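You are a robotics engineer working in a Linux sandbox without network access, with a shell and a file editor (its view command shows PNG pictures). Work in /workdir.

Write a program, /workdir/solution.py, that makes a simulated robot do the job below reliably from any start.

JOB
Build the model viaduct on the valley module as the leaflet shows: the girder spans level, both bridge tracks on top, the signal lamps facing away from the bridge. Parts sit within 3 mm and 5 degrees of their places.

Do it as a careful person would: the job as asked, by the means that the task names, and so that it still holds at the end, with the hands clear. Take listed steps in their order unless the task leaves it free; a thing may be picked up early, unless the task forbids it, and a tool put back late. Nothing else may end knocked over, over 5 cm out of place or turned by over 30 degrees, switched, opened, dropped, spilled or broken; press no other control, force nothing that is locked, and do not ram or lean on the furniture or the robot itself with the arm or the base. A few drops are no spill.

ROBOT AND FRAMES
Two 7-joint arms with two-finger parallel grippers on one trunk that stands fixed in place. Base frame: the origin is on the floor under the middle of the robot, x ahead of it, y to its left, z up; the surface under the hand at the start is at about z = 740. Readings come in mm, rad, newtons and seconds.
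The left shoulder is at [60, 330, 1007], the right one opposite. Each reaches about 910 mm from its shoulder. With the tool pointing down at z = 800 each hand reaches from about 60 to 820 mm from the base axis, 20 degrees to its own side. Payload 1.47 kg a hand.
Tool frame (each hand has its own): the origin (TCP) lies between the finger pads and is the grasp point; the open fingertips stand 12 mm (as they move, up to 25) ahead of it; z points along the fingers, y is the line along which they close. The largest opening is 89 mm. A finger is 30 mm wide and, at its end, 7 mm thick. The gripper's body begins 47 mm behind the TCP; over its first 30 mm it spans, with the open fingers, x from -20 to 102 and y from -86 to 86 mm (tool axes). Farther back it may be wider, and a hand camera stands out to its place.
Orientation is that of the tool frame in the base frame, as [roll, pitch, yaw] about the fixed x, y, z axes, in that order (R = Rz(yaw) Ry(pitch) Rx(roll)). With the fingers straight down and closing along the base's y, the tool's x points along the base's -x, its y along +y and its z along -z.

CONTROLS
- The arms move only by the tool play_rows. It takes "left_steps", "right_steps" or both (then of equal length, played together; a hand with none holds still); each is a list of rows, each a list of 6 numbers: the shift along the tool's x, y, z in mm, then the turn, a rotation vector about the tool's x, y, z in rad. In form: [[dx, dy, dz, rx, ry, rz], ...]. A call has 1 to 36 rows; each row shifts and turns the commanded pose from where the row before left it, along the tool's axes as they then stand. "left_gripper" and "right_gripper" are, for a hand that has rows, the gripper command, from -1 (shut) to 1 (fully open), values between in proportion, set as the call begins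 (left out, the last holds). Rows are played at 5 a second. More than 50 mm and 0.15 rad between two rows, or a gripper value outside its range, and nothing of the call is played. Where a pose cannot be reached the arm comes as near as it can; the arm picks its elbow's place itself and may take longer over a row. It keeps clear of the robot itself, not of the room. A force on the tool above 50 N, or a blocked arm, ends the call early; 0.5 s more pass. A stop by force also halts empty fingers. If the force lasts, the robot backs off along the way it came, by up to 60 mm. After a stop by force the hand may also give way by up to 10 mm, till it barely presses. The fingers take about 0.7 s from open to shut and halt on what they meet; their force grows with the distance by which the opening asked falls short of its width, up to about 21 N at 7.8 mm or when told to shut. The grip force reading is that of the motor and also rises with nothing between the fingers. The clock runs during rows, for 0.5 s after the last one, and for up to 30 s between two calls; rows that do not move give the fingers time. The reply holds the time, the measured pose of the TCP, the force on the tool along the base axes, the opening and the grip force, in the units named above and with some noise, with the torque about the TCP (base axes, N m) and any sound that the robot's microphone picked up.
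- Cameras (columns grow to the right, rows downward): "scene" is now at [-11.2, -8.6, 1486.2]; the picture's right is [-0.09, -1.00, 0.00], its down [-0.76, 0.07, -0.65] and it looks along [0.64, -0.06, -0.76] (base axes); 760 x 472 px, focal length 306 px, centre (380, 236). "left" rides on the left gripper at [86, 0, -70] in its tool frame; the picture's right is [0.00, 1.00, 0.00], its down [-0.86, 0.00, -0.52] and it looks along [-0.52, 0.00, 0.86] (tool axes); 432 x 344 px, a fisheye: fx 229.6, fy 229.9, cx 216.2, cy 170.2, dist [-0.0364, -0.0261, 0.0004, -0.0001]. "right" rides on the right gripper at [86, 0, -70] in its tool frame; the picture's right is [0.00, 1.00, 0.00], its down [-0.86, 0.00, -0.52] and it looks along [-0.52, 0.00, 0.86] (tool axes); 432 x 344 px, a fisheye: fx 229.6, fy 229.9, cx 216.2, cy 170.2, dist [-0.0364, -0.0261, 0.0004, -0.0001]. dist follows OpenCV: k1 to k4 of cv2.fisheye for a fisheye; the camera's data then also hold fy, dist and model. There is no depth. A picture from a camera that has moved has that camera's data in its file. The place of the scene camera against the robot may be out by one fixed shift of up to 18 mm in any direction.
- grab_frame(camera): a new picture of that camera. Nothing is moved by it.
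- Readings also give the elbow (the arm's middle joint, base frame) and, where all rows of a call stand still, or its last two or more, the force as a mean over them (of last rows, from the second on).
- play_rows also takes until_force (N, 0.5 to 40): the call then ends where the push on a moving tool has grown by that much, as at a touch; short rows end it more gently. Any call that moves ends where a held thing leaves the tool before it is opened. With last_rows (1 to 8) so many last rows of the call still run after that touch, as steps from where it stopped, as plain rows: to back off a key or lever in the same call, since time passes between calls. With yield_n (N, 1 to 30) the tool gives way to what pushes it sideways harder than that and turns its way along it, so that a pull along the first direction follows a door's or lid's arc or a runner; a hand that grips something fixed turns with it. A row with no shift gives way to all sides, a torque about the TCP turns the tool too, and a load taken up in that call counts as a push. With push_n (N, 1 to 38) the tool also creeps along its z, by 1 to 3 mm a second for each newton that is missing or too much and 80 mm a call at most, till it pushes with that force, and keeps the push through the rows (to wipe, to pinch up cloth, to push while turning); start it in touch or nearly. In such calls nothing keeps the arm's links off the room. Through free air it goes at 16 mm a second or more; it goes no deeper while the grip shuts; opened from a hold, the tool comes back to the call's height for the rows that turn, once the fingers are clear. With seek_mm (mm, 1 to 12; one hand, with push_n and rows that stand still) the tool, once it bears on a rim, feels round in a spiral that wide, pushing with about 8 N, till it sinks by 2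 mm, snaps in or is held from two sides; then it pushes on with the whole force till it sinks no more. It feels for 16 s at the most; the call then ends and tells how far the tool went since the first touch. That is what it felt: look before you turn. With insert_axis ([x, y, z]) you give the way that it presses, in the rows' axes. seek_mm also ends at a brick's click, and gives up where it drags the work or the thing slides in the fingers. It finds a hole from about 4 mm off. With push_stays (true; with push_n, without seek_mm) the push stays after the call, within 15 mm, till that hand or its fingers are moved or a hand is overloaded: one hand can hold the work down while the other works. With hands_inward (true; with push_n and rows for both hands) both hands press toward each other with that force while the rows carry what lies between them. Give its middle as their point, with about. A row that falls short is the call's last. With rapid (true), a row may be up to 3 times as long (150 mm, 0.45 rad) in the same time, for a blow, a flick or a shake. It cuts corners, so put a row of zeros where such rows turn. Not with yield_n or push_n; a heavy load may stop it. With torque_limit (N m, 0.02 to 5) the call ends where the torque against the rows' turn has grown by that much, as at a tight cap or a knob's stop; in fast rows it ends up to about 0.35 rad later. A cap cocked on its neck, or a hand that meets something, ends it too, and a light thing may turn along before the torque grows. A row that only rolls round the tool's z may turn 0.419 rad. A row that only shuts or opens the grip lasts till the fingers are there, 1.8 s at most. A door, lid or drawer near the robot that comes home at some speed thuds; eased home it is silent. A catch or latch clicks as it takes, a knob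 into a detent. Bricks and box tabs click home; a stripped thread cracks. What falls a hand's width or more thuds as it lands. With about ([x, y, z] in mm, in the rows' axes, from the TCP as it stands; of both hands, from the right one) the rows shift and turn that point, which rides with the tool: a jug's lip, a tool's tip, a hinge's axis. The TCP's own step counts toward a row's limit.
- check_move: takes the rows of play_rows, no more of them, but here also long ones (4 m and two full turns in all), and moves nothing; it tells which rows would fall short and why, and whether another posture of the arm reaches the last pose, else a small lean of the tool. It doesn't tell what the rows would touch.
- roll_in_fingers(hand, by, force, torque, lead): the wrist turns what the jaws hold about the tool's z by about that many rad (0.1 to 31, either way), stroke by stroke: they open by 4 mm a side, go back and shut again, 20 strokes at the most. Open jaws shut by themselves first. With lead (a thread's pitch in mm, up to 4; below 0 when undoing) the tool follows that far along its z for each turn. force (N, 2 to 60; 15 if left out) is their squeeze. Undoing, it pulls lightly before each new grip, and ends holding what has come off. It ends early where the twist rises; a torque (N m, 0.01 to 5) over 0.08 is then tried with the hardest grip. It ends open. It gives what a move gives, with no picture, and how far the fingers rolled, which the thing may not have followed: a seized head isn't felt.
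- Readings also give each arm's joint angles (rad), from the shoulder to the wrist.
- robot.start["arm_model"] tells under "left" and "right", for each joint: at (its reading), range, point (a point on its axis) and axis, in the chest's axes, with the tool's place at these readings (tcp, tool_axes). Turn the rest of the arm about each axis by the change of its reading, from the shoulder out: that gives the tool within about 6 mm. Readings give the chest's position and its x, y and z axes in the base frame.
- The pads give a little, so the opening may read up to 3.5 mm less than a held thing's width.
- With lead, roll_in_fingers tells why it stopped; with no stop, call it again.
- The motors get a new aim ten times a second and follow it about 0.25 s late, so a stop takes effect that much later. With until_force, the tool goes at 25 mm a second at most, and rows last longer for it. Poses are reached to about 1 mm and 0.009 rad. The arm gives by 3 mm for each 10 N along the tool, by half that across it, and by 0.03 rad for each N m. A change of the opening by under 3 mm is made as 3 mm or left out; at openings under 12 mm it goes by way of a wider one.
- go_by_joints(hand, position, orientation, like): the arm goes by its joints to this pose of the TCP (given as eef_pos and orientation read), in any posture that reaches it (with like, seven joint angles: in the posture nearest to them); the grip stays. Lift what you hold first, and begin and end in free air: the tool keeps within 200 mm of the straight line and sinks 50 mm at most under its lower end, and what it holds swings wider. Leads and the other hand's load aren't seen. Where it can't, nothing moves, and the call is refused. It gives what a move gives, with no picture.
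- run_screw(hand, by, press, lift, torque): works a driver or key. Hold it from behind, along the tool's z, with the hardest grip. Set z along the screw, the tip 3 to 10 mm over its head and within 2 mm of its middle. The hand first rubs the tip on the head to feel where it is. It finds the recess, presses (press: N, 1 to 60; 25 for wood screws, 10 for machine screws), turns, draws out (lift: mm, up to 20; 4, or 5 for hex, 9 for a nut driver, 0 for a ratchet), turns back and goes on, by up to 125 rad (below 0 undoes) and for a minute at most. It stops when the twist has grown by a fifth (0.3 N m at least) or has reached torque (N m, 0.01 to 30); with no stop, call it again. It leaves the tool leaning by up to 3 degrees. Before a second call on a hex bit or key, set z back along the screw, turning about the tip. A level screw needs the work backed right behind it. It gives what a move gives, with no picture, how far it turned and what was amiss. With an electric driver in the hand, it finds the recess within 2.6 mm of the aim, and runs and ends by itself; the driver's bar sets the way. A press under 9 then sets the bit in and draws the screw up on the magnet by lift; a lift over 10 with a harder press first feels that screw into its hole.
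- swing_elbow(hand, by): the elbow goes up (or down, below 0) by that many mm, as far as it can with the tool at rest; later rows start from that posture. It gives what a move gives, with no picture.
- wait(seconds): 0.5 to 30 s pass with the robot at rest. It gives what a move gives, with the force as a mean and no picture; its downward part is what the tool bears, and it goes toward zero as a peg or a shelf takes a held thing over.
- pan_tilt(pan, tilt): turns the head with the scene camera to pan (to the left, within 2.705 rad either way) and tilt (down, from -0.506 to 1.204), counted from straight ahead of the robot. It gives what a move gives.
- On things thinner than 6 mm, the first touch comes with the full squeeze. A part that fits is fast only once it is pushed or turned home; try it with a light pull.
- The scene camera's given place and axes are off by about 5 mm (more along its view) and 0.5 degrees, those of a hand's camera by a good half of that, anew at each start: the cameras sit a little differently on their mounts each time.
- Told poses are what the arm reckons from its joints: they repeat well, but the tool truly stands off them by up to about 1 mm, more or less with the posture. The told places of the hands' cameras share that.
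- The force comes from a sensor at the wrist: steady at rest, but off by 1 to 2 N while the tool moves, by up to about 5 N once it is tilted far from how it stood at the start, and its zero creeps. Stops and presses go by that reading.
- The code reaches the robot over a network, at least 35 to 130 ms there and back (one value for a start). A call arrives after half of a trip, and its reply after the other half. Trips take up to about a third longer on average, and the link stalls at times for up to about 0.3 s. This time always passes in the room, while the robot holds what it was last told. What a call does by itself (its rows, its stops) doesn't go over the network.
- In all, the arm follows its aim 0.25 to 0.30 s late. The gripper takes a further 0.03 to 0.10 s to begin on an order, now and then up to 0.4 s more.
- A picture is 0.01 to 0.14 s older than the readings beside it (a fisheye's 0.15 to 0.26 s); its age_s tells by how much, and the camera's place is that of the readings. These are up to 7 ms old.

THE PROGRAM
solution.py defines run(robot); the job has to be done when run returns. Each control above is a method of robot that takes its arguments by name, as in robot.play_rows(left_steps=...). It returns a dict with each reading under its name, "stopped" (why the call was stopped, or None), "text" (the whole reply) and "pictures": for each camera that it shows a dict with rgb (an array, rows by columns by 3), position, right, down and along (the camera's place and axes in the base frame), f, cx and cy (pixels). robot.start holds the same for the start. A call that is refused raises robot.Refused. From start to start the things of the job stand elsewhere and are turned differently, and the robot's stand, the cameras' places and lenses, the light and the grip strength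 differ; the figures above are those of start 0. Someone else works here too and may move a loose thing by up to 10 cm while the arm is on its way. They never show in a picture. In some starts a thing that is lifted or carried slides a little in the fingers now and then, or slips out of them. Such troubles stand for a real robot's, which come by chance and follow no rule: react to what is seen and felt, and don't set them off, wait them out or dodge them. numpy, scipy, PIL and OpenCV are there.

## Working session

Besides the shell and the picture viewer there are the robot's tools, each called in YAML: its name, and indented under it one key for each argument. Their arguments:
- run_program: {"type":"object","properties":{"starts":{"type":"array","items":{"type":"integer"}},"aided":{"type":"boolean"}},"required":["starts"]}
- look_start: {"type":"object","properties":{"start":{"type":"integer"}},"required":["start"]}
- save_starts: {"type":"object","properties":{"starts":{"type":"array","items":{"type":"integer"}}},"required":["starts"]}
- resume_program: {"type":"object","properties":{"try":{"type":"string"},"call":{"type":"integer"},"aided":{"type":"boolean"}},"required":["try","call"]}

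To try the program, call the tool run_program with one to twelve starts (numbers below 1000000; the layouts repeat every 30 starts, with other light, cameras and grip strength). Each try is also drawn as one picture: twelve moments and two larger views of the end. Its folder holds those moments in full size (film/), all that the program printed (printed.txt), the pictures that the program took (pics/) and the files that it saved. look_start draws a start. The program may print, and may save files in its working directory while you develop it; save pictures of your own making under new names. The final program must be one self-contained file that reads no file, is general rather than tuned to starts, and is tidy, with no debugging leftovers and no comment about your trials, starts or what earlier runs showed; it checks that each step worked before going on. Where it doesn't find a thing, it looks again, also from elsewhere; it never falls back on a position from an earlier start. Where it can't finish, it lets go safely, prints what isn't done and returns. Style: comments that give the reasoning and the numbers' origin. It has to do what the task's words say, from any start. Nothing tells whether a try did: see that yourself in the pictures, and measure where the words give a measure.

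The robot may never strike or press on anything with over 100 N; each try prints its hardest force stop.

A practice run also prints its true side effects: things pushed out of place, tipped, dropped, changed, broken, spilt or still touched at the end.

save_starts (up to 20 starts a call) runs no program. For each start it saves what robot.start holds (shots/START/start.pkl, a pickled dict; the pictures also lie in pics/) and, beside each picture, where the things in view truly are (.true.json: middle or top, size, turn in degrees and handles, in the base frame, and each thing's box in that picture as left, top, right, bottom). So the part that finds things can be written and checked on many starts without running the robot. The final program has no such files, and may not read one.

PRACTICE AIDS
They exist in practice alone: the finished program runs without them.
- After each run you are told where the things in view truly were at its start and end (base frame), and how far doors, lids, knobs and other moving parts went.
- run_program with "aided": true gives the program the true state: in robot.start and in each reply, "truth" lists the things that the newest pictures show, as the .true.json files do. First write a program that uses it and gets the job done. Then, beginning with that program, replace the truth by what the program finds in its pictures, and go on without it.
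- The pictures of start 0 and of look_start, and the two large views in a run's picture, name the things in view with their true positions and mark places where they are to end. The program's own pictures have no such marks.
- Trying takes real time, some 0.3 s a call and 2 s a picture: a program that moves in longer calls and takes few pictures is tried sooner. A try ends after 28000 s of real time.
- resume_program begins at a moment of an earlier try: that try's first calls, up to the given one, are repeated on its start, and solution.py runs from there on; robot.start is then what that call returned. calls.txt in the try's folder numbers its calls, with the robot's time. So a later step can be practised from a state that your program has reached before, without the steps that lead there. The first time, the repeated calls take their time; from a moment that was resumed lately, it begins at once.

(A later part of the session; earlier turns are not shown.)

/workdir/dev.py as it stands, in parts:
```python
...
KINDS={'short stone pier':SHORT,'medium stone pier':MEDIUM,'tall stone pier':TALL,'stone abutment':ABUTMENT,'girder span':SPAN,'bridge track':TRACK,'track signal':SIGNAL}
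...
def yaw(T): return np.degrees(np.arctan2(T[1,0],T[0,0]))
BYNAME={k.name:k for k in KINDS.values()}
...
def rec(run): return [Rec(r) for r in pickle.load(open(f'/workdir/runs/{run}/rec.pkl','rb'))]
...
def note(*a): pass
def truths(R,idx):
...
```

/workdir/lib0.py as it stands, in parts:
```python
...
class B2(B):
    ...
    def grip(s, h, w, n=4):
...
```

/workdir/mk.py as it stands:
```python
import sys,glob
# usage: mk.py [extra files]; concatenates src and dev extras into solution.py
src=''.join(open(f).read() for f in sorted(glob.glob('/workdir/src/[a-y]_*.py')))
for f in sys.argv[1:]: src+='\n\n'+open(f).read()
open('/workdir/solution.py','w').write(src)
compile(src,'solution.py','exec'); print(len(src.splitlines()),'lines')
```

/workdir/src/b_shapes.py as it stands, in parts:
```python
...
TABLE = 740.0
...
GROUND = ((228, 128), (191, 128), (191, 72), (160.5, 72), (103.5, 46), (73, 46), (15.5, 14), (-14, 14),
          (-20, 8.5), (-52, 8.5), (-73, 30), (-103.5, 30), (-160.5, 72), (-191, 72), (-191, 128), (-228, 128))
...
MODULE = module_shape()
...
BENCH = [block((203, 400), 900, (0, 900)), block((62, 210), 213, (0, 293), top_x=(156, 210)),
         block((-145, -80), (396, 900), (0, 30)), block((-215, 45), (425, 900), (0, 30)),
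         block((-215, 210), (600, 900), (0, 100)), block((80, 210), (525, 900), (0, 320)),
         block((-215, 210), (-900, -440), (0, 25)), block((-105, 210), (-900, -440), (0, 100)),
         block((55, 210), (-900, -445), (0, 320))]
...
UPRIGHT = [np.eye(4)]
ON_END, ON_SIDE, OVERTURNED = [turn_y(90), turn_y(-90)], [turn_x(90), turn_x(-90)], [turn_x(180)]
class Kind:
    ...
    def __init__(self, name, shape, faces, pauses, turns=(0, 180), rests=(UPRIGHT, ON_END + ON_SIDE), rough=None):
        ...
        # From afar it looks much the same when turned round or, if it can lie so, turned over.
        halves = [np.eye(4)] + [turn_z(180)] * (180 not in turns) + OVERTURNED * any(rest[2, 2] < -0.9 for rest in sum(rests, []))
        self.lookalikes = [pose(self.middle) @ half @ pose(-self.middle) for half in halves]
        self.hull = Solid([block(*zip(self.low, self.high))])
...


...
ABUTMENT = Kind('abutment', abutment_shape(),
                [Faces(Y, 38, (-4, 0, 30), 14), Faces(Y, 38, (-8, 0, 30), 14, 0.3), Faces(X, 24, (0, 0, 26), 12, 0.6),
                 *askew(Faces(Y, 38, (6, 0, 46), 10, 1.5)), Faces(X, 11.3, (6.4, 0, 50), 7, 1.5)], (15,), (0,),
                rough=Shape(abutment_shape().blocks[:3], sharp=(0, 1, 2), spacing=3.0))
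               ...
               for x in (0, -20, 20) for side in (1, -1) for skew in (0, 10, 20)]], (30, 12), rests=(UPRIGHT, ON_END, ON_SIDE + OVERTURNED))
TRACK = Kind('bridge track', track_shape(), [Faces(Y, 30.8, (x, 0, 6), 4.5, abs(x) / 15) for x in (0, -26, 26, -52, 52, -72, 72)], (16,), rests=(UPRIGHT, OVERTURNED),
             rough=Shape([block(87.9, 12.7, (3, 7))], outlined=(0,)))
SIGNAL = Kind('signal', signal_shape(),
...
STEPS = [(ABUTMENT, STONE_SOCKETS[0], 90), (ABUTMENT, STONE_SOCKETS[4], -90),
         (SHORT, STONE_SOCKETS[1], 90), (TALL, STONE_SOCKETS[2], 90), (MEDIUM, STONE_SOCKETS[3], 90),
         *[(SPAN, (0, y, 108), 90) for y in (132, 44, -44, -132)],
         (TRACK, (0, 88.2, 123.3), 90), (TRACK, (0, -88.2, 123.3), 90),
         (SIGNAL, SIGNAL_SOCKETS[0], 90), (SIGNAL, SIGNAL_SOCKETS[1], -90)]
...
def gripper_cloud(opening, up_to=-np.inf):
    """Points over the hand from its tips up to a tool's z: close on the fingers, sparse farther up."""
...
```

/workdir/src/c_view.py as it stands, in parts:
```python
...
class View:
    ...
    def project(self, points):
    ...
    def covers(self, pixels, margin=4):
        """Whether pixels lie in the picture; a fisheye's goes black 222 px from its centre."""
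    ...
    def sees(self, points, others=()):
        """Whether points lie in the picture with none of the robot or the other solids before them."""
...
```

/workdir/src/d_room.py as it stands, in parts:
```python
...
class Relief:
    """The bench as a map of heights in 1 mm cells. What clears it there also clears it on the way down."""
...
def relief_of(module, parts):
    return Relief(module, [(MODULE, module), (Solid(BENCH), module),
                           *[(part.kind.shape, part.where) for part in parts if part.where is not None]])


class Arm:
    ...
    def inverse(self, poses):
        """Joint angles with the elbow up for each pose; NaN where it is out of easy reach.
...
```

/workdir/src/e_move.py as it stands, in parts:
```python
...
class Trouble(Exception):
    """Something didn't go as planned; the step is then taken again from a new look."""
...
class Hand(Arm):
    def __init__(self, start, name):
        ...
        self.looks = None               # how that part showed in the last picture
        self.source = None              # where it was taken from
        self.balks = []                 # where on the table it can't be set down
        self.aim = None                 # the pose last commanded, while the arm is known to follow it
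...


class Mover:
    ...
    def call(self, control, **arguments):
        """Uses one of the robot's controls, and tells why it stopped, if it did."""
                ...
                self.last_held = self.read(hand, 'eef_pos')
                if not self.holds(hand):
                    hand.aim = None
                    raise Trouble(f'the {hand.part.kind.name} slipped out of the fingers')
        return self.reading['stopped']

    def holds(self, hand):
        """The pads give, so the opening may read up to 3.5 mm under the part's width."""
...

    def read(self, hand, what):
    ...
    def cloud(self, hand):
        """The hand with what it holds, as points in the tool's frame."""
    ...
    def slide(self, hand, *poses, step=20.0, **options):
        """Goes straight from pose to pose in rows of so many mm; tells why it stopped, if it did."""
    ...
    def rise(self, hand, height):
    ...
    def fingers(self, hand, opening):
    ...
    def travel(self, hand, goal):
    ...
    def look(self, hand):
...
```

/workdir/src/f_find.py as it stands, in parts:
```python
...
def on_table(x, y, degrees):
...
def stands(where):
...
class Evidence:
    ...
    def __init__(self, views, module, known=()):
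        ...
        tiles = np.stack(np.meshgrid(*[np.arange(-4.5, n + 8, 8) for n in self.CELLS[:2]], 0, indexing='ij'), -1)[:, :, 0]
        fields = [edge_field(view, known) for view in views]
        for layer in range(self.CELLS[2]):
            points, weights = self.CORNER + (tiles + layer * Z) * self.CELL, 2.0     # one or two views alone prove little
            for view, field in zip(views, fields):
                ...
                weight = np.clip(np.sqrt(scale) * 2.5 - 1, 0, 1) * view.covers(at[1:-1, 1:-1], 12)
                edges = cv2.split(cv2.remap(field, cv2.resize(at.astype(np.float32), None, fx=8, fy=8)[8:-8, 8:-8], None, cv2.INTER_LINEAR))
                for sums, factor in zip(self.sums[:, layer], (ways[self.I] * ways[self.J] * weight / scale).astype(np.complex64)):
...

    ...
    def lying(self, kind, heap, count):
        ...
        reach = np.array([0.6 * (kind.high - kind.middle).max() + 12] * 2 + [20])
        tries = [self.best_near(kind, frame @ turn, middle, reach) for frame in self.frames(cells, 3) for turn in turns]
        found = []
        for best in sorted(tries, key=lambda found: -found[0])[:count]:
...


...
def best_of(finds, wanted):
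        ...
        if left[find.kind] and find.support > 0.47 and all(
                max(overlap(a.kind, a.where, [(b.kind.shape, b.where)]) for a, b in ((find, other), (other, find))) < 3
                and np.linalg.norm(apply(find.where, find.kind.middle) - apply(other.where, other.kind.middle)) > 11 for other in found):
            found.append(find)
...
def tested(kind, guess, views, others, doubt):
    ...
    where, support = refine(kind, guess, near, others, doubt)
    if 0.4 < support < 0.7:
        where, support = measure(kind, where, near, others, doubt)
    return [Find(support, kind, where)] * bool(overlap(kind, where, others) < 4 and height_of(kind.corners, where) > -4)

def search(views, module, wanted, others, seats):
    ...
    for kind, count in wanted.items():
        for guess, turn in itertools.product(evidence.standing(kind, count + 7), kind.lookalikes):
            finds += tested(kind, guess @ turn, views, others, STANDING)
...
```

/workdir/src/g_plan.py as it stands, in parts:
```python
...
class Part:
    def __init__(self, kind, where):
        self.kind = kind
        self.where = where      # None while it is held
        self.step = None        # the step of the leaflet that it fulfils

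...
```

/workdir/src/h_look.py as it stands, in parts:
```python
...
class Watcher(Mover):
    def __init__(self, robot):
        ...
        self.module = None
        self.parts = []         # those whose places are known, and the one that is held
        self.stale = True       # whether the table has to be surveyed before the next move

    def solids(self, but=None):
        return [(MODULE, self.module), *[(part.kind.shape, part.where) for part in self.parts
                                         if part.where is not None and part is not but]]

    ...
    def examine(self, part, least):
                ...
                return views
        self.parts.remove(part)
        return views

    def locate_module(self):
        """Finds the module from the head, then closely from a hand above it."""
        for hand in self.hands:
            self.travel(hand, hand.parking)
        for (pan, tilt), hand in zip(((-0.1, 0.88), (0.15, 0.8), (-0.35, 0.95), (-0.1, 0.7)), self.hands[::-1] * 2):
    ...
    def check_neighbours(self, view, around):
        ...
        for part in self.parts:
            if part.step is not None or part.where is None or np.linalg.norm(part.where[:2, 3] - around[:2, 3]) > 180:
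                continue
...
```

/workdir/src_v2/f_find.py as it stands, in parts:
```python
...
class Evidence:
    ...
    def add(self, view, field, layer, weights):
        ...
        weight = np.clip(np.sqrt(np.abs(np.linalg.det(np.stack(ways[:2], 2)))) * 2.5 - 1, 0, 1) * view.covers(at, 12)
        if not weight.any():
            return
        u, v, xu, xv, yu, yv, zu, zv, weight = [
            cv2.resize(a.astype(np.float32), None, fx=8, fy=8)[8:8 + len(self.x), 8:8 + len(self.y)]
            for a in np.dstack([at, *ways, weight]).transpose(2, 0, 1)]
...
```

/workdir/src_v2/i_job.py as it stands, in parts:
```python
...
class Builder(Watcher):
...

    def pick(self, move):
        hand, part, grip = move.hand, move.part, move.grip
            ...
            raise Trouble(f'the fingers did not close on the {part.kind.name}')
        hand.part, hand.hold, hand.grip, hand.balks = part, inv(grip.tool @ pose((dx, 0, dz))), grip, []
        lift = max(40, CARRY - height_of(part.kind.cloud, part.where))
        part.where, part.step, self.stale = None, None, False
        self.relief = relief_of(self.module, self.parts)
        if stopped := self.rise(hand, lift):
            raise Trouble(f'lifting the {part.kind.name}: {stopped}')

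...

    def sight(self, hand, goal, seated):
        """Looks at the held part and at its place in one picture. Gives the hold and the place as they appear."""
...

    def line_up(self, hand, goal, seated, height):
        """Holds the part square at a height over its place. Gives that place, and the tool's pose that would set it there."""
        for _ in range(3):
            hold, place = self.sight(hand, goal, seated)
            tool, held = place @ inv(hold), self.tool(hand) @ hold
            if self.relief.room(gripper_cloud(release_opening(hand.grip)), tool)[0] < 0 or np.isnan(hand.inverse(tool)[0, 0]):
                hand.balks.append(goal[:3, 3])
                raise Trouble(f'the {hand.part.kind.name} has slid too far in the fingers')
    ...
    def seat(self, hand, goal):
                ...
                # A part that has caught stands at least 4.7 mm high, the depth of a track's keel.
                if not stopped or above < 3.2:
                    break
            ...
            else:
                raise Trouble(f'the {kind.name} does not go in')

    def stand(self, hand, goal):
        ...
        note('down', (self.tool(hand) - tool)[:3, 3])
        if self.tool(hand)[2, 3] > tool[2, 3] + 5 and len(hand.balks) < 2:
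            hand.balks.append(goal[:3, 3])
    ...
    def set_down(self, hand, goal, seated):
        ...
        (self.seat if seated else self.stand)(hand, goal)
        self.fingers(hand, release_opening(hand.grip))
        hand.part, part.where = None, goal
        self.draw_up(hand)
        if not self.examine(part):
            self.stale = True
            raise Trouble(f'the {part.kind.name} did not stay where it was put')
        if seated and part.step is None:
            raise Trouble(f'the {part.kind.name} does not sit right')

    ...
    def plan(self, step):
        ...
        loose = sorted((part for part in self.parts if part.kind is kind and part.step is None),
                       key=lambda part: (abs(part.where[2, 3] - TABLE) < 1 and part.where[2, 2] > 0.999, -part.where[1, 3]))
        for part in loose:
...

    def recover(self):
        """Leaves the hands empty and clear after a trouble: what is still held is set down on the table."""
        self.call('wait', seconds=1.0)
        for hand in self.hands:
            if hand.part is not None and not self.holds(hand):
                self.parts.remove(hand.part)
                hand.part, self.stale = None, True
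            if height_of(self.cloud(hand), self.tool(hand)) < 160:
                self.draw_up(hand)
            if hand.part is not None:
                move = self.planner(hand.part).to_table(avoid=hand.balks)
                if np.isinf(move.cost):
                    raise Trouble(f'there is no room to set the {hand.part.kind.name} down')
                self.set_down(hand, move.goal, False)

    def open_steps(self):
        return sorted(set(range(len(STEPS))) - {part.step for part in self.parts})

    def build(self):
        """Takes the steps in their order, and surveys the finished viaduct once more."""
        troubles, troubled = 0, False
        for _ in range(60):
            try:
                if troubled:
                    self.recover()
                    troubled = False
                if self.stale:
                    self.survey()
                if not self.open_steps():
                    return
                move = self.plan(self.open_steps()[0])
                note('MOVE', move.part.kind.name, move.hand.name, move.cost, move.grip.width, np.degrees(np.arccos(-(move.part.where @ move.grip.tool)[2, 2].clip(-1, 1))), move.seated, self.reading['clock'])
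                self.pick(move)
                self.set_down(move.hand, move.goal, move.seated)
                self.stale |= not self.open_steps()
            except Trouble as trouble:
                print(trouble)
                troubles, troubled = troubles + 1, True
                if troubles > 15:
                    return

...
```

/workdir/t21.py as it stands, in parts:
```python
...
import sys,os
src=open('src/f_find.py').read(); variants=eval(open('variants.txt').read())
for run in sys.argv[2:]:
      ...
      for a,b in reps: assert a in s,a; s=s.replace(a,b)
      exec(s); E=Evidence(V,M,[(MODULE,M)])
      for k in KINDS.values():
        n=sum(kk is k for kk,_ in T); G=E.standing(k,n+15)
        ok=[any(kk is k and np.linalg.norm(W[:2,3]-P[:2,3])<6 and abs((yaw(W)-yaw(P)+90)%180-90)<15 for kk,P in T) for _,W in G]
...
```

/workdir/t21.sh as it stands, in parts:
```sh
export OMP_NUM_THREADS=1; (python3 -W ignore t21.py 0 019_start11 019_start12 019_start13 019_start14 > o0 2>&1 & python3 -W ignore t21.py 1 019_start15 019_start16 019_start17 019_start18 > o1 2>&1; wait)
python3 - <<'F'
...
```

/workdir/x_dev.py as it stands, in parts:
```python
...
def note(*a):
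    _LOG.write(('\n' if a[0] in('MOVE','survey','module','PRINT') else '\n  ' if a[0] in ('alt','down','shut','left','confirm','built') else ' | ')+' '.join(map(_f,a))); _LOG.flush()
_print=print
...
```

```bash
cd /workdir && python3 - <<'E'
def sub(p,*pairs):
    s=open(p).read()
    for a,b in pairs:
        assert a in s,(p,a); s=s.replace(a,b)
    open(p,'w').write(s)
sub('src/e_move.py',("        self.source = None              # where it was taken from\n",""),
("""                    hand.aim = None
                    raise Trouble(f'the {hand.part.kind.name} slipped out of the fingers')""","""                    name, hand.part = hand.part.kind.name, None
                    raise Trouble(f'the {name} slipped out of the fingers')"""))
sub('src/d_room.py',("""    return Relief(module, [(MODULE, module), (Solid(BENCH), module),
                           *[(part.kind.shape, part.where) for part in parts if part.where is not None]])""",
"""    return Relief(module, [(MODULE, module), (Solid(BENCH), module), *[(part.kind.shape, part.where) for part in parts]])"""))
sub('src/g_plan.py',("        self.where = where      # None while it is held\n","        self.where = where      # while it is held: where it was taken from\n"))
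sub('src/h_look.py',("# those whose places are known, and the one that is held","# those that lie at known places"),
("""        return [(MODULE, self.module), *[(part.kind.shape, part.where) for part in self.parts
                                         if part.where is not None and part is not but]]""","""        return [(MODULE, self.module), *[(part.kind.shape, part.where) for part in self.parts if part is not but]]"""),
("part.step is not None or part.where is None or np","part.step is not None or np"))
s=open('src/i_job.py').read()
a=s.index("    def holds(self"); b=s.index("    def pick(self")
s=s[:a]+s[b:]; open('src/i_job.py','w').write(s)
sub('src/i_job.py',
("""        hand.part, hand.hold, hand.grip, hand.balks = part, inv(grip.tool @ pose((dx, 0, dz))), grip, []
        lift = max(40, CARRY - height_of(part.kind.cloud, part.where))
        part.where, part.step, self.stale = None, None, False
        self.relief = relief_of(self.module, self.parts)
        if stopped := self.rise(hand, lift):
""","""        self.parts.remove(part)
        self.relief, self.stale = relief_of(self.module, self.parts), False
        hand.part, hand.hold, hand.grip = part, inv(grip.tool @ pose((dx, 0, dz))), grip
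        hand.looks, hand.balks, part.step = None, [], None
        self.sight(hand)
        if stopped := self.rise(hand, max(40, CARRY - height_of(part.kind.cloud, part.where))):
"""),
(s[s.index("    def sight(self"):s.index("    def line_up(self")],'''    def sight(self, hand):
        """Looks at the held part. Gives the picture and the hold as it appears there."""
        view, kind = self.look(hand), hand.part.kind
        hold, support, slid = find_in_hand(kind, hand.hold, hand.looks, view, self.solids())
        note('hold', (inv(hand.hold) @ hold)[:3, 3], np.degrees(turn_of(inv(hand.hold) @ hold)), support, 'SLID' * slid)
        hand.hold, hand.looks = hold if slid else hand.hold, looks_of(kind, view.tool @ hold, view)
        return view, hold

'''),
("""            hold, place = self.sight(hand, goal, seated)
            tool, held = place @ inv(hold), self.tool(hand) @ hold
            if self.relief.room(gripper_cloud(release_opening(hand.grip)), tool)[0] < 0 or np.isnan(hand.inverse(tool)[0, 0]):
""","""            (view, hold), place = self.sight(hand), goal
            if seated:
                place = site_shift(view, goal, self.built(), [(hand.part.kind.shape, view.tool @ hold)])[0] @ goal
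            elif not self.stale:
                self.check_neighbours(view, goal)
            tool, held = place @ inv(hold), self.tool(hand) @ hold
            room = self.relief.room(gripper_cloud(release_opening(hand.grip)), tool)[0]
            if (room < 0 or np.isnan(hand.inverse(tool)[0, 0])) and len(hand.balks) < 3:
"""),
("""                if not self.holds(hand):
                    raise Trouble(f'the {kind.name} slipped out of the fingers')
""",""),
("                if not stopped or above < 3.2:","                if above < max(3.2, lower + 2.5):"),
("""            else:
                raise Trouble(f'the {kind.name} does not go in')""","""            else:
                self.stale = True
                raise Trouble(f'the {kind.name} does not go in')"""),
("and len(hand.balks) < 2:","and len(hand.balks) < 3:"),
("""        self.fingers(hand, release_opening(hand.grip))
        hand.part, part.where = None, goal
        self.draw_up(hand)
        if not self.examine(part):
            self.stale = True
""","""        hand.part, part.where = None, goal
        self.fingers(hand, release_opening(hand.grip))
        self.draw_up(hand)
        self.parts.append(part)
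        self.examine(part, 0.56)
        if part not in self.parts:
"""),
("""key=lambda part: (abs(part.where[2, 3] - TABLE) < 1 and part.where[2, 2] > 0.999, -part.where[1, 3]))""","""key=lambda part: (stands(part.where), -part.where[1, 3]))"""),
(s[s.index("    def recover(self"):],'''    def recover(self):
        """Leaves the hands empty and clear after a trouble: what is still held is set down on the table."""
        self.call('wait', seconds=1.0)
        for hand in self.hands:
            if height_of(self.cloud(hand), self.tool(hand)) < 160:
                self.draw_up(hand)
            if hand.part is not None:
                # With no better place, it goes back to where it came from.
                goal = self.planner(hand.part).to_table(avoid=hand.balks).goal
                self.set_down(hand, hand.part.where if goal is None else goal, False)

    def advance(self):
        """Makes one move toward the first open step."""
        move = self.plan(self.open_steps()[0])
        note('MOVE', move.part.kind.name, move.hand.name, move.cost, move.grip.width, np.degrees(np.arccos(-(move.part.where @ move.grip.tool)[2, 2].clip(-1, 1))), move.seated, self.reading['clock'])
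        self.pick(move)
        self.set_down(move.hand, move.goal, move.seated)

    def build(self):
        """Takes the steps in their order and surveys the finished viaduct once more. Gives up where a trouble keeps coming back."""
        troubles, troubled = collections.Counter(), False
        for _ in range(80):
            try:
                if troubled:
                    self.recover()
                    troubled = False
                if self.stale or self.missing():
                    self.survey()
                if not self.open_steps():
                    return
                self.advance()
                self.stale |= not self.open_steps()
            except Trouble as trouble:
                print(trouble)
                troubled, key = True, (str(trouble), len(self.open_steps()))
                troubles[key] += 1
                if troubles[key] > 5:
                    return

    def withdraw(self):
        """Sets down what is still held and parks both arms."""
        for _ in range(5):
            try:
                if any(hand.part for hand in self.hands):
                    self.recover()
                for hand in self.hands:
                    self.travel(hand, hand.parking)
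                return
            except Trouble as trouble:
                print(trouble)


def run(robot):
    builder = Builder(robot)
    builder.build()
    builder.withdraw()
    for step in builder.open_steps():
        print(f'Not done: step {step + 1} ({STEPS[step][0].name}).')
'''))
E
cat > x_drop.py <<'E'
# dev only: lets parts fall at random moments of their carriage, to exercise the recovery
_rng=np.random.default_rng(); _DROPS=[0]
_rise=Builder.rise; _line=Builder.line_up
def _let_fall(self,hand):
    _DROPS[0]+=1; note('PRINT','DROP',hand.part.kind.name,np.round(self.tool(hand)[:3,3]).tolist())
    way=unit(_rng.normal(size=3)*(1,1,0)); R=self.tool(hand)[:3,:3]
    turn=_rng.normal(size=3)*0.05
    self.robot.play_rows(**{f'{hand.name}_steps':[[*((way*_rng.uniform(0,6))@R).tolist(),*turn.clip(-.08,.08).tolist()]]*3,f'{hand.name}_gripper':(hand.grip.width+14)/44.5-1}); hand.aim=None
    self.fingers(hand,0)
def _drop_rise(self,hand,h):
    if hand.part and h>60 and _DROPS[0]<DROP_MAX and _rng.random()<DROP_P.get(hand.part.kind.name[:3],0) and not getattr(self,'_just',0):
        self._just=2; _rise(self,hand,_rng.uniform(.75,1.3)*h); _let_fall(self,hand)
    return _rise(self,hand,h)
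def _drop_line(self,hand,goal,seated,height):
    if seated and height>33 and _DROPS[0]<DROP_MAX and _rng.random()<DROP_M*DROP_P.get(hand.part.kind.name[:3],0) and not getattr(self,'_just',0):
        self._just=2; self.slide(hand,shifted(self.tool(hand),(_rng.uniform(-60,0),_rng.uniform(-20,20),12))); _let_fall(self,hand)
    return _line(self,hand,goal,seated,height)
_sd=Builder.set_down
def _drop_sd(self,hand,goal,seated):
    _sd(self,hand,goal,seated)
    if seated: self._just=0
Builder.rise=_drop_rise; Builder.line_up=_drop_line; Builder.set_down=_drop_sd
DROP_MAX=4; DROP_M=0.3; DROP_P=dict(abu=.25,sho=.25,tal=.25,med=.25,gir=.15,bri=.25,sig=.4)
E
python3 mk.py x_dev.py x_drop.py; cat > t1.py <<'E'
exec(open('/workdir/dev.py').read())
import sys
for run in sys.argv[1:]:
    R=rec(run); idx=range(1,21); V=[R[i]['view'] for i in idx]
    M,sup=calibrate(V,R[1]['module']); T=[(KINDS[t['name']],on_table(*t['centre'][:2],t['yaw'])) for t in truths(R,idx)]
    t=time.time(); o=[]
    for s,k,W in search(V,M,collections.Counter(k for k,_,_ in STEPS),[(MODULE,M)],[])[0]:
        d,P=min([(np.linalg.norm(W[:2,3]-P[:2,3]),P) for kk,P in T if kk is k],key=lambda a:a[0]); a=(yaw(W)-yaw(P)+90)%(360/len(k.turns))-90
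        if s<0.66 or d>1.5 or abs(a)>2 or not stands(W): o.append(f'{k.name[:3]}{s*100:.0f}'+(f'({d:.1f},{a:.0f})' if d>1.5 or abs(a)>2 else '')+'L'*(not stands(W)))
        else: o.append('.')
    print(run,len(o),*o,round(time.time()-t),'s')
E
export OMP_NUM_THREADS=1; (python3 -W ignore t1.py 017_start{2,3,5,6,7,8} 018_start{9,10} > o0 2>&1 & python3 -W ignore t1.py 019_start{11..18} > o1 2>&1; wait); cat o0 o1 | cut -c1-150
```

```text
1835 lines
017_start2 13 . gir80L . . . . bri75L . . bri73L . gir69(1.6,0)L . 25 s
017_start3 13 . . . . . gir79(1.7,0) . bri77L sig76(2.0,-1) gir76(1.9,0)L sho72(2.0,0) bri69(1.8,0)L abu67(2.2,1) 30 s
017_start5 13 . . . . . . gir72L bri72L . bri69L . . med54 38 s
017_start6 13 . . gir83L . . . gir80L . bri76L bri75L . . . 32 s
017_start7 13 . . . sig81(1.1,2) . . bri78L gir78L . . . . . 30 s
017_start8 13 . . . . . . . . bri77L . . bri76L gir75L 20 s
018_start9 13 . . . . . . bri76L . sig73(1.2,2) . bri69(46.5,0)L . . 30 s
018_start10 12 . . . . gir79L . . bri76L sig73(0.1,-2) . bri73L . 27 s
019_start11 13 . . . . gir81L . sig80(1.0,2) . . bri77L . bri76L . 26 s
019_start12 13 gir80(1.6,0) . med79(1.9,0) sho79(1.6,-0) gir77(1.6,-0)L sig76(2.0,0) bri76(1.9,-0)L bri76(1.7,0)L gir76(1.6,-0) abu76(2.0,0) sig75(1.5
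019_start13 13 gir86(1.9,-0) . gir81L sho79(1.6,-0) . . . . bri72(1.8,-0)L gir72L . bri70L abu65 26 s
019_start14 13 . . gir84L . . . . bri78L . . . . bri71L 28 s
019_start15 13 gir84(1.9,1) . tal80(1.8,0) sig80(1.8,-1) med79(2.1,1) gir78L abu77(1.6,-1) . gir76(2.0,0)L bri76(1.9,-0)L bri75(1.7,0)L gir75(1.7,0)L 
019_start16 13 . . . . . gir78L . . bri76L . . bri73L . 30 s
019_start17 13 . . . . gir82L . bri80L bri79L . gir79L . . . 24 s
019_start18 13 . . . . . . . bri75L . . bri74L . gir73L 18 s
```

```bash
cd /workdir && cat > ed.py <<'E'
def sub(p,*pairs):
    p='/workdir/'+p; s=open(p).read()
    for a,b in pairs:
        assert a in s,(p,a); s=s.replace(a,b)
    open(p,'w').write(s)
def between(p,a,b):
    s=open('/workdir/'+p).read(); i=s.index(a); return s[i:s.index(b,i)] if b else s[i:]
E
python3 - <<'E'
from ed import *
sub('src/b_shapes.py',("rests=(UPRIGHT, OVERTURNED),\n","rests=(UPRIGHT, ON_SIDE),\n"),
("rough=Shape([block(87.9, 12.7, (3, 7))], outlined=(0,)))","rough=Shape([block(87.9, 12.7, (3, 7))], outlined=(0,), lines=[((x, -12, 6), (x, 12, 6)) for x in (-87, 87)] * 3))"),
("""        halves = [np.eye(4)] + [turn_z(180)] * (180 not in turns) + OVERTURNED * any(rest[2, 2] < -0.9 for rest in sum(rests, []))
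""","""        self.overturns = any(rest[2, 2] < -0.9 for rest in sum(rests, []))
        halves = [np.eye(4)] + [turn_z(180)] * (180 not in turns) + OVERTURNED * self.overturns
"""))
sub('src/f_find.py',("""    return [Find(support, kind, where)] * bool(""","""    # Upside down, a span shows only edges that it also has when upright; so it has to fit much better that way.
    return [Find(support - 0.12 * (where[2, 2] < -0.75), kind, where)] * bool("""),
("""        tries = [self.best_near(kind, frame @ turn, middle, reach) for frame in self.frames(cells, 3) for turn in turns]
""","""        attitudes = [frame @ turn for frame in self.frames(cells, 3) for turn in turns]
        tries = [self.best_near(kind, attitude, middle, reach) for attitude in attitudes if kind.overturns or attitude[2, 2] > -0.75]
"""))
E
sed -i 's/d>1.5/d>2.4/g' t1.py; export OMP_NUM_THREADS=1; (python3 -W ignore t1.py 017_start{2,3,5,6,7,8} 018_start{9,10} > o0 2>&1 & python3 -W ignore t1.py 019_start{11..18} > o1 2>&1; wait); cat o0 o1 | cut -c1-150
```

```text
017_start2 13 . . . . . . . . . . . . . 14 s
017_start3 13 . . . . . . . . . . . . bri65 17 s
017_start5 13 . . . . . . . . . . bri64 bri64 med54 24 s
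017_start6 13 . . . . . . . . . . . . . 20 s
017_start7 13 . . . sig81(1.1,2) . . . . . . . . . 19 s
017_start8 13 . . . . . . . . . . . . . 17 s
018_start9 13 . . . . . . . sig73(1.2,2) . . . . bri64(46.5,0) 23 s
018_start10 12 . . . . . . sig73(0.1,-2) . . . . . 26 s
019_start11 13 . . . . . sig80(1.0,2) . . . . . . . 15 s
019_start12 13 . . . . . . . . . . . . . 16 s
019_start13 13 . . . . . . . . . . bri66 gir65 abu65 16 s
019_start14 13 . . . . . . . . . . . . bri64 17 s
019_start15 13 . . . . . . . . . . . . . 14 s
019_start16 13 . . . . . . . . . . . . . 19 s
019_start17 13 . . . . . . . . . . . . . 22 s
019_start18 13 . . . . . . . . . . . . . 16 s
```

```bash
cd /workdir && cat > t24.py <<'E'
exec(open('/workdir/dev.py').read())
import sys
for run in sys.argv[2:]:
    R=rec(run); idx=range(1,21); V=[R[i]['view'] for i in idx]; k=BYNAME[sys.argv[1]]
    M,sup=calibrate(V,R[1]['module']); T=[on_table(*t['centre'][:2],t['yaw']) for t in truths(R,idx) if KINDS[t['name']] is k]; E=Evidence(V,M); oth=[(MODULE,M)]
    for P in T: print(run,'true',(P-M)[:2,3],round(yaw(P)),[round(refine(k,P@pose((d,0,0)),nearest_views(V,P[:3,3]+(0,0,5),oth),oth,STANDING)[1]*100) for d in (-19.5,-13,-6.5,0,6.5,13,19.5,45.6,-45.6)])
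    for g in E.standing(k,9):
        P=min(T,key=lambda P:gap(P,g)[0]); f=tested(k,g,V,oth,STANDING)
        if gap(P,g)[0]<100: print('  ',(inv(P)@g)[:2,3],round(yaw(inv(P)@g)),[(round(x.support,2),(inv(P)@x.where)[:2,3]) for x in f])
E
OMP_NUM_THREADS=1 python3 -W ignore t24.py 'bridge track' 018_start9 018_start10
```

```text
018_start9 true [-188.3  103.7] -89 [65, 67, 69, 71, 68, 67, 67, 64, 57]
018_start9 true [-181.3  -89.3] -86 [59, 59, 60, 63, 60, 59, 57, 50, 57]
   [1.1 4.3] 180 [(np.float64(0.63), array([0.7, 0.2]))]
   [-0.1  5.2] -179 [(np.float64(0.71), array([0.9, 0.2]))]
   [-0.3 -4.8] -179 [(np.float64(0.71), array([0.8, 0.3]))]
   [-85.    6.2] 178 [(np.float64(0.58), array([-87.9,   2.4]))]
   [-73.    5.4] 178 [(np.float64(0.59), array([-77.8,   1.7]))]
   [77.8  3.9] -179 [(np.float64(0.6), array([79.1,  0.9]))]
   [87.9  5.7] -179 [(np.float64(0.59), array([89.1,  0.5]))]
   [-37.    4.9] 180 [(np.float64(0.57), array([-38.4,   0.1]))]
   [45.8  4.4] -179 [(np.float64(0.64), array([46.5,  0.4]))]
018_start10 true [-161.7  118.1] -99 [67, 68, 70, 71, 69, 67, 64, 59, 61]
018_start10 true [-170.7  -87.9] -88 [62, 64, 66, 69, 66, 65, 63, 56, 60]
   [-0.2  2.6] 179 [(np.float64(0.71), array([ 0.5, -1.1]))]
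   [0.4 3.7] 180 [(np.float64(0.69), array([0. , 0.3]))]
   [ 3.3 70. ] -173 [(np.float64(0.27), array([ 3.2, 69.8]))]
   [-16.5  66.9] -173 [(np.float64(0.27), array([-16.3,  67. ]))]
   [-21.6   4.5] 180 [(np.float64(0.4), array([-22.2,   2.9]))]
   [-1.3 34.8] -177 [(np.float64(0.24), array([-1.5, 34.2]))]
```

```bash
cd /workdir && python3 - <<'E'
from ed import *
sub('src/f_find.py',("[(b.kind.shape, b.where)]) for a, b in ((find, other), (other, find))) < 3\n                and np.linalg.norm(apply(find.where, find.kind.middle) - apply(other.where, other.kind.middle)) > 11 for other in found):",
"[(b.kind.hull, b.where)]) for a, b in ((find, other), (other, find))) < 3.5 for other in found):"),("if 0.4 < support < 0.7:","if 0.4 < support < 0.75:"))
E
OMP_NUM_THREADS=1 python3 -W ignore t1.py 018_start{9,10}; python3 - <<'E'
exec(open('/workdir/dev.py').read())
R=rec('018_start10'); M=R[21]['module']
print([(t['name'][:6],(t['centre']-M[:3,3])[:2].round()) for t in truths(R,range(1,21))])
V=[R[i]['view'] for i in range(1,21)]; M,sup=calibrate(V,R[1]['module'])
print([(f.kind.name[:6],(f.where-M)[:2,3].round()) for f in search(V,M,collections.Counter(k for k,_,_ in STEPS),[(MODULE,M)],[])[0]])
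E
```

```text
018_start9 13 . . . . . . . sig73(1.2,2) . . . . bri63 25 s
018_start10 12 . . . . . . . sig73(0.1,-2) . . . . 28 s
[('short ', array([ -45., -302.])), ('tall s', array([139., 292.])), ('medium', array([ 48., 306.])), ('stone ', array([-57., 293.])), ('bridge', array([-162.,  118.])), ('track ', array([-144.,  266.])), ('stone ', array([  66., -270.])), ('bridge', array([-171.,  -88.])), ('track ', array([-188., -227.])), ('girder', array([-88., 169.])), ('girder', array([-100.,   60.])), ('girder', array([-112.,  -57.])), ('girder', array([-135., -314.]))]
[('girder', array([-100.,   60.])), ('signal', array([-144.,  267.])), ('medium', array([ 48., 307.])), ('girder', array([-89., 170.])), ('girder', array([-111.,  -57.])), ('tall p', array([139., 292.])), ('abutme', array([-57., 293.])), ('signal', array([-188., -227.])), ('girder', array([-135., -314.])), ('short ', array([ -45., -303.])), ('bridge', array([-163.,  118.])), ('bridge', array([-170.,  -88.]))]
```

```bash
cd /workdir && OMP_NUM_THREADS=1 python3 -W ignore t24.py abutment 018_start10; grep -o "found abutment [0-9.]*" runs/018_start10/notes.txt; python3 - <<'E'
exec(open('/workdir/dev.py').read())
R=rec('018_start10'); V=[R[i]['view'] for i in range(1,21)]; M,sup=calibrate(V,R[1]['module']); P=apply(M,(66,-270,30)); oth=[(MODULE,M)]
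print([(i+1,int(np.linalg.norm(v.place[:3,3]-P)),bool(v.sees(P[None],oth)[0])) for i,v in enumerate(V) if v.covers(v.project(P[None]))[0]])
E=Evidence(V,M); print([(g-M)[:2,3].round() for g in E.standing(ABUTMENT,20)])
E
```

```text
018_start10 true [-56.7 293.1] 123 [37, 48, 49, 73, 47, 45, 34, 17, 29]
018_start10 true [  66.3 -269.9] 93 [33, 38, 43, 68, 39, 42, 32, 33, 17]
   [-0.7  1. ] -3 [(np.float64(0.73), array([0.4, 0.5]))]
found abutment 0.78
found abutment 0.70
[(1, 514, False), (8, 752, False), (9, 714, False), (10, 445, True), (11, 447, False), (12, 385, False), (13, 260, True), (14, 315, False), (15, 393, False), (16, 335, False), (17, 265, True), (18, 327, True), (19, 267, True)]
[array([-57., 292.]), array([-105.,  -32.]), array([-115.,  -34.]), array([ 95., -30.]), array([-3., -0.]), array([-93.,  34.]), array([ -5., -66.]), array([-83., 146.]), array([69., 18.]), array([-95.,  82.]), array([-143.,  -42.]), array([ 79., -28.]), array([-109.,  434.]), array([71., 58.]), array([ 81., 102.]), array([-95.,  56.]), array([  67., -270.]), array([-65., 146.]), array([-117.,  412.]), array([-91., -32.])]
```

```bash
cd /workdir && python3 - <<'E'
from ed import *
sub('src/f_find.py',("""                edges = cv2.split(cv2.remap""","""                if not weight.any():
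                    continue
                weight[weight > 0] *= ~walls.hides(apply(inv(module), view.place[:3, 3]), points[1:-1, 1:-1][weight > 0], -8)
                edges = cv2.split(cv2.remap"""),
("""        fields = [edge_field(view, known) for view in views]
""","""        fields, walls = [edge_field(view, known) for view in views], Solid([*MODULE.blocks[:len(GROUND) - 3], BENCH[1]])
"""),
("weights = self.CORNER + (tiles + layer * Z) * self.CELL, 2.0     # one or two views alone prove little","weights = self.CORNER + (tiles + layer * Z) * self.CELL, np.full(np.array(self.CELLS[:2]) // 8, 2.0)"))
E
cat > variants.txt <<'E'
{'occl':[], 'w1':[('// 8, 2.0)','// 8, 1.0)')], 'none':[('weight[weight > 0] *=','_ =')], 'whole':[('BENCH[1]])','BENCH[1]]); walls=Solid([block(50,(191,228),(-20,128)),block(50,(-228,-191),(-20,128)),block(50,(140,228),(-20,72)),block(50,(-228,-140),(-20,72)),block(50,(73,228),(-20,46)),block(50,(-228,-73),(-20,30)),BENCH[1]-(0,0,12)])'),('[weight > 0], -8)','[weight > 0], -4)')]}
E
sed -i "s/G=E.standing(k,n+15)/G=E.standing(k,n+18); G=[(E.scores(k,shifted(inv(M)@w,-(inv(M)@w)[:3,3]),apply(inv(M)@w,k.middle),(1,1,1)).max(),w) for w in G]/" t21.py; sed -i 's/Evidence(V,M,\[(MODULE,M)\])/Evidence(V,M)/' t21.py; sed -i 's/019_start14 >/019_start14 018_start9 017_start5 >/; s/019_start18 >/019_start18 018_start10 017_start3 >/' t21.sh; bash t21.sh
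```

```text
occl sho 1.65 r0 med 1.29 r0 tal 2.06 r0 abu 1.40 r0 gir 1.30 r0 bri 1.22 r1 sig 1.32 r0
w1 sho 1.66 r0 med 1.27 r0 tal 2.06 r0 abu 1.43 r0 gir 1.35 r0 bri 1.21 r1 sig 1.30 r1
none sho 1.68 r1 med 1.34 r1 tal 1.72 r0 abu 1.23 r15 gir 1.21 r1 bri 1.22 r1 sig 1.41 r0
whole sho 1.63 r0 med 1.35 r0 tal 2.01 r0 abu 1.40 r0 gir 1.31 r0 bri 1.21 r1 sig 1.30 r1
```

```bash
cd /workdir && python3 - <<'E'
from ed import *
sub('src/f_find.py',("count + 7)","count + 5)"))
sub('x_dev.py',("'confirm','built')","'confirm','built','found','place')"))
sub('notes.py',("""fd=[f'{a[:3]}{x}' for a,x in re.findall(r'found ([a-z ]+)(\\S+)',b) if float(x)<0.6]""","""fd=[f'{a[:3]}{x}'+(u.replace(' ',',') if not u.endswith(' 1.0]') else '') for a,x,u in re.findall(r'found ([a-z ]+)(\\S+) \\[.*?\\] (\\[.*?\\])',b) if float(x)<0.6 or not u.endswith(' 1.0]')]+['P']*b.count('place')"""))
E
python3 mk.py x_dev.py x_drop.py
```

```text
1840 lines
```

run_program:
  starts: [19,20,21,22]
  aided: true

```text
start 19: the program ran to its end; ended at 1824 s after 1148 calls; force stops 0; side effects: none; picture: runs/020_start19/film.png
truly, at the start (base frame, mm): short stone pier middle [489.0, -346.0, 774.0], turned 138.0 degrees; tall stone pier middle [563.0, 201.0, 790.0], turned 15.0 degrees; medium stone pier middle [655.0, 276.0, 782.0], turned 45.0 degrees; stone abutment middle [780.0, 294.0, 770.0], turned 81.0 degrees; bridge track middle [489.0, 58.0, 745.0], turned -83.0 degrees; track signal middle [506.0, 206.0, 781.0], turned -143.0 degrees; stone abutment middle [636.0, -319.0, 770.0], turned -86.0 degrees; bridge track middle [473.0, -148.0, 745.0], turned -74.0 degrees; track signal middle [556.0, -317.0, 781.0], turned -155.0 degrees; girder span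 middle [549.0, 280.0, 750.0], turned -17.0 degrees; girder span middle [555.0, 35.0, 750.0], turned -96.0 degrees; girder span middle [549.0, -89.0, 750.0], turned -93.0 degrees; girder span middle [544.0, -226.0, 750.0], turned -88.0 degrees; valley module middle [647.0, -40.0, 808.0], turned -90.0 degrees; viaduct leaflet middle [782.0, -40.0, 885.0], turned -90.0 degrees; wheelset middle [530.0, 374.0, 754.0], turned -90.0 degrees
truly, at the end (base frame, mm): short stone pier middle [647.0, 48.0, 820.0], turned -90.0 degrees; tall stone pier middle [647.0, -41.0, 804.0], turned 90.0 degrees; medium stone pier middle [647.0, -129.0, 812.0], turned 90.0 degrees; stone abutment middle [647.0, 136.0, 842.0], turned 90.0 degrees; bridge track middle [647.0, 49.0, 868.0], turned -90.0 degrees; track signal middle [614.0, 169.0, 909.0], turned 92.0 degrees; stone abutment middle [647.0, -216.0, 842.0], turned -90.0 degrees; bridge track middle [647.0, -129.0, 868.0], turned -90.0 degrees; track signal middle [680.0, -249.0, 909.0], turned -91.0 degrees; girder span middle [647.0, 92.0, 858.0], turned -90.0 degrees; girder span middle [646.0, 4.0, 858.0], turned -90.0 degrees; girder span middle [646.0, -84.0, 858.0], turned -90.0 degrees; girder span middle [646.0, -172.0, 858.0], turned -90.0 degrees; green lead middle [364.0, -519.0, 743.0]; green plug middle [478.0, -490.0, 746.0], turned -90.0 degrees; green plug middle [478.0, -548.0, 746.0], turned -90.0 degrees
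the abutment slipped out of the fingers
the abutment slipped out of the fingers
the medium pier slipped out of the fingers
the girder span slipped out of the fingers
the bridge track slipped out of the fingers

start 20: the program ran to its end; ended at 2912 s after 1527 calls; force stops 0; side effects: none; picture: runs/020_start20/film.png
truly, at the start (base frame, mm): short stone pier middle [660.0, -324.0, 774.0], turned -74.0 degrees; tall stone pier middle [517.0, 251.0, 790.0], turned -10.0 degrees; medium stone pier middle [597.0, 306.0, 782.0], turned 140.0 degrees; stone abutment middle [545.0, 141.0, 770.0], turned -21.0 degrees; bridge track middle [468.0, 68.0, 745.0], turned -93.0 degrees; track signal middle [517.0, 84.0, 781.0], turned 150.0 degrees; stone abutment middle [478.0, -389.0, 770.0], turned 16.0 degrees; bridge track middle [467.0, -167.0, 745.0], turned -95.0 degrees; track signal middle [475.0, -325.0, 781.0], turned 172.0 degrees; girder span middle [681.0, 262.0, 750.0], turned -26.0 degrees; girder span middle [540.0, -61.0, 750.0], turned 103.0 degrees; girder span middle [602.0, -395.0, 750.0], turned 176.0 degrees; girder span middle [540.0, -305.0, 750.0], turned -106.0 degrees; valley module middle [647.0, -40.0, 808.0], turned -90.0 degrees
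truly, at the end (base frame, mm): short stone pier middle [793.0, -386.0, 759.0], turned -113.0 degrees; tall stone pier middle [517.0, 251.0, 790.0], turned -10.0 degrees; medium stone pier middle [597.0, 306.0, 782.0], turned 140.0 degrees; stone abutment middle [647.0, 136.0, 842.0], turned 90.0 degrees; bridge track middle [468.0, 68.0, 745.0], turned -93.0 degrees; track signal middle [517.0, 84.0, 781.0], turned 150.0 degrees; stone abutment middle [647.0, -217.0, 842.0], turned -90.0 degrees; bridge track middle [467.0, -167.0, 745.0], turned -95.0 degrees; track signal middle [475.0, -325.0, 781.0], turned 172.0 degrees; girder span middle [681.0, 262.0, 750.0], turned -26.0 degrees; girder span middle [538.0, 160.0, 750.0], turned 135.0 degrees; girder span middle [602.0, -395.0, 750.0], turned 176.0 degrees; girder span middle [540.0, -305.0, 750.0], turned -106.0 degrees; green lead middle [364.0, -519.0, 743.0]; green plug middle [478.0, -490.0, 746.0], turned -90.0 degrees; green plug middle [478.0, -548.0, 746.0], turned -90.0 degrees
the abutment slipped out of the fingers
the abutment did not stay where it was put
the short pier slipped out of the fingers
not found: short pier
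not found: short pier
not found: short pier
not found: short pier
not found: short pier
not found: short pier
Not done: step 3 (short pier).
Not done: step 4 (tall pier).
Not done: step 5 (medium pier).
Not done: step 6 (girder span).
Not done: step 7 (girder span).
Not done: step 8 (girder span).
Not done: step 9 (girder span).
Not done: step 10 (bridge track).
Not done: step 11 (bridge track).
Not done: step 12 (signal).
Not done: step 13 (signal).

start 21: the program ran to its end; ended at 2809 s after 1409 calls; force stops 0; side effects: vd abutment1 on the floor; picture: runs/020_start21/film.png
truly, at the start (base frame, mm): short stone pier middle [592.0, -304.0, 774.0], turned 5.0 degrees; tall stone pier middle [687.0, 215.0, 790.0], turned -88.0 degrees; medium stone pier middle [616.0, 234.0, 782.0], turned -48.0 degrees; stone abutment middle [508.0, -54.0, 770.0], turned -38.0 degrees; bridge track middle [456.0, 75.0, 745.0], turned -90.0 degrees; track signal middle [512.0, 244.0, 781.0], turned 144.0 degrees; stone abutment middle [542.0, -325.0, 770.0], turned 178.0 degrees; bridge track middle [437.0, -139.0, 745.0], turned -92.0 degrees; track signal middle [505.0, -339.0, 781.0], turned 180.0 degrees; girder span middle [728.0, 304.0, 750.0], turned -26.0 degrees; girder span middle [531.0, 305.0, 750.0], turned -160.0 degrees; girder span middle [710.0, -344.0, 750.0], turned -141.0 degrees; girder span middle [500.0, -173.0, 750.0], turned -91.0 degrees; valley module middle [597.0, -40.0, 808.0], turned -90.0 degrees; green plug middle [428.0, -490.0, 746.0], turned -90.0 degrees; green lead middle [314.0, -519.0, 743.0]
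truly, at the end (base frame, mm): short stone pier middle [592.0, -304.0, 774.0], turned 5.0 degrees; tall stone pier middle [687.0, 215.0, 790.0], turned -88.0 degrees; medium stone pier middle [616.0, 234.0, 782.0], turned -48.0 degrees; stone abutment middle [597.0, 136.0, 842.0], turned 90.0 degrees; bridge track middle [456.0, 75.0, 745.0], turned -90.0 degrees; track signal middle [512.0, 244.0, 781.0], turned 144.0 degrees; stone abutment middle [338.0, -102.0, 12.0], turned 172.0 degrees; bridge track middle [437.0, -139.0, 745.0], turned -92.0 degrees; track signal middle [505.0, -339.0, 781.0], turned 180.0 degrees; girder span middle [728.0, 304.0, 750.0], turned -26.0 degrees; girder span middle [531.0, 305.0, 750.0], turned -160.0 degrees; girder span middle [710.0, -344.0, 750.0], turned -141.0 degrees; girder span middle [500.0, -173.0, 750.0], turned -91.0 degrees; green lead middle [314.0, -519.0, 743.0]; green plug middle [428.0, -490.0, 746.0], turned -90.0 degrees; green plug middle [428.0, -548.0, 746.0], turned -90.0 degrees
another part, the bridge track, has been moved
the abutment slipped out of the fingers
not found: abutment
not found: abutment
not found: abutment
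not found: abutment
not found: abutment
not found: abutment
Not done: step 2 (abutment).
Not done: step 3 (short pier).
Not done: step 4 (tall pier).
Not done: step 5 (medium pier).
Not done: step 6 (girder span).
Not done: step 7 (girder span).
Not done: step 8 (girder span).
Not done: step 9 (girder span).
Not done: step 10 (bridge track).
Not done: step 11 (bridge track).
Not done: step 12 (signal).
Not done: step 13 (signal).

start 22: the program ran to its end; ended at 848 s after 552 calls; force stops 0; side effects: none; picture: runs/020_start22/film.png
truly, at the start (base frame, mm): short stone pier middle [662.0, -422.0, 774.0], turned 52.0 degrees; tall stone pier middle [507.0, 144.0, 790.0], turned 48.0 degrees; medium stone pier middle [650.0, 194.0, 782.0], turned 29.0 degrees; stone abutment middle [566.0, 142.0, 770.0], turned -175.0 degrees; bridge track middle [458.0, -42.0, 745.0], turned -89.0 degrees; track signal middle [511.0, 47.0, 781.0], turned 174.0 degrees; stone abutment middle [592.0, -438.0, 770.0], turned -98.0 degrees; bridge track middle [477.0, -237.0, 745.0], turned -98.0 degrees; track signal middle [457.0, -352.0, 781.0], turned 170.0 degrees; girder span middle [559.0, 43.0, 750.0], turned -87.0 degrees; girder span middle [518.0, -79.0, 750.0], turned -87.0 degrees; girder span middle [543.0, -264.0, 750.0], turned -93.0 degrees; girder span middle [492.0, -463.0, 750.0], turned 52.0 degrees; green plug middle [478.0, -590.0, 746.0], turned -90.0 degrees; green lead middle [364.0, -619.0, 743.0]; green plug middle [478.0, -648.0, 746.0], turned -90.0 degrees
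truly, at the end (base frame, mm): short stone pier middle [662.0, -422.0, 774.0], turned 52.0 degrees; tall stone pier middle [507.0, 144.0, 790.0], turned 48.0 degrees; medium stone pier middle [650.0, 194.0, 782.0], turned 29.0 degrees; stone abutment middle [563.0, -100.0, 770.0], turned 0.0 degrees; bridge track middle [458.0, -42.0, 745.0], turned -89.0 degrees; track signal middle [511.0, 47.0, 781.0], turned 174.0 degrees; stone abutment middle [592.0, -438.0, 770.0], turned -98.0 degrees; bridge track middle [477.0, -237.0, 745.0], turned -98.0 degrees; track signal middle [457.0, -352.0, 781.0], turned 170.0 degrees; girder span middle [559.0, 43.0, 750.0], turned -87.0 degrees; girder span middle [518.0, -79.0, 750.0], turned -87.0 degrees; girder span middle [543.0, -264.0, 750.0], turned -93.0 degrees; girder span middle [492.0, -463.0, 750.0], turned 52.0 degrees; green lead middle [364.0, -619.0, 743.0]; green plug middle [478.0, -590.0, 746.0], turned -90.0 degrees; wheelset middle [530.0, 406.0, 754.0], turned -90.0 degrees
another part, the signal, has been moved
another part, the bridge track, has been moved
another part, the bridge track, has been moved
another part, the bridge track, has been moved
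another part, the bridge track, has been moved
another part, the bridge track, has been moved
another part, the bridge track, has been moved
Not done: step 1 (abutment).
Not done: step 2 (abutment).
Not done: step 3 (short pier).
Not done: step 4 (tall pier).
Not done: step 5 (medium pier).
Not done: step 6 (girder span).
Not done: step 7 (girder span).
Not done: step 8 (girder span).
Not done: step 9 (girder span).
Not done: step 10 (bridge track).
Not done: step 11 (bridge track).
Not done: step 12 (signal).
Not done: step 13 (signal).
```

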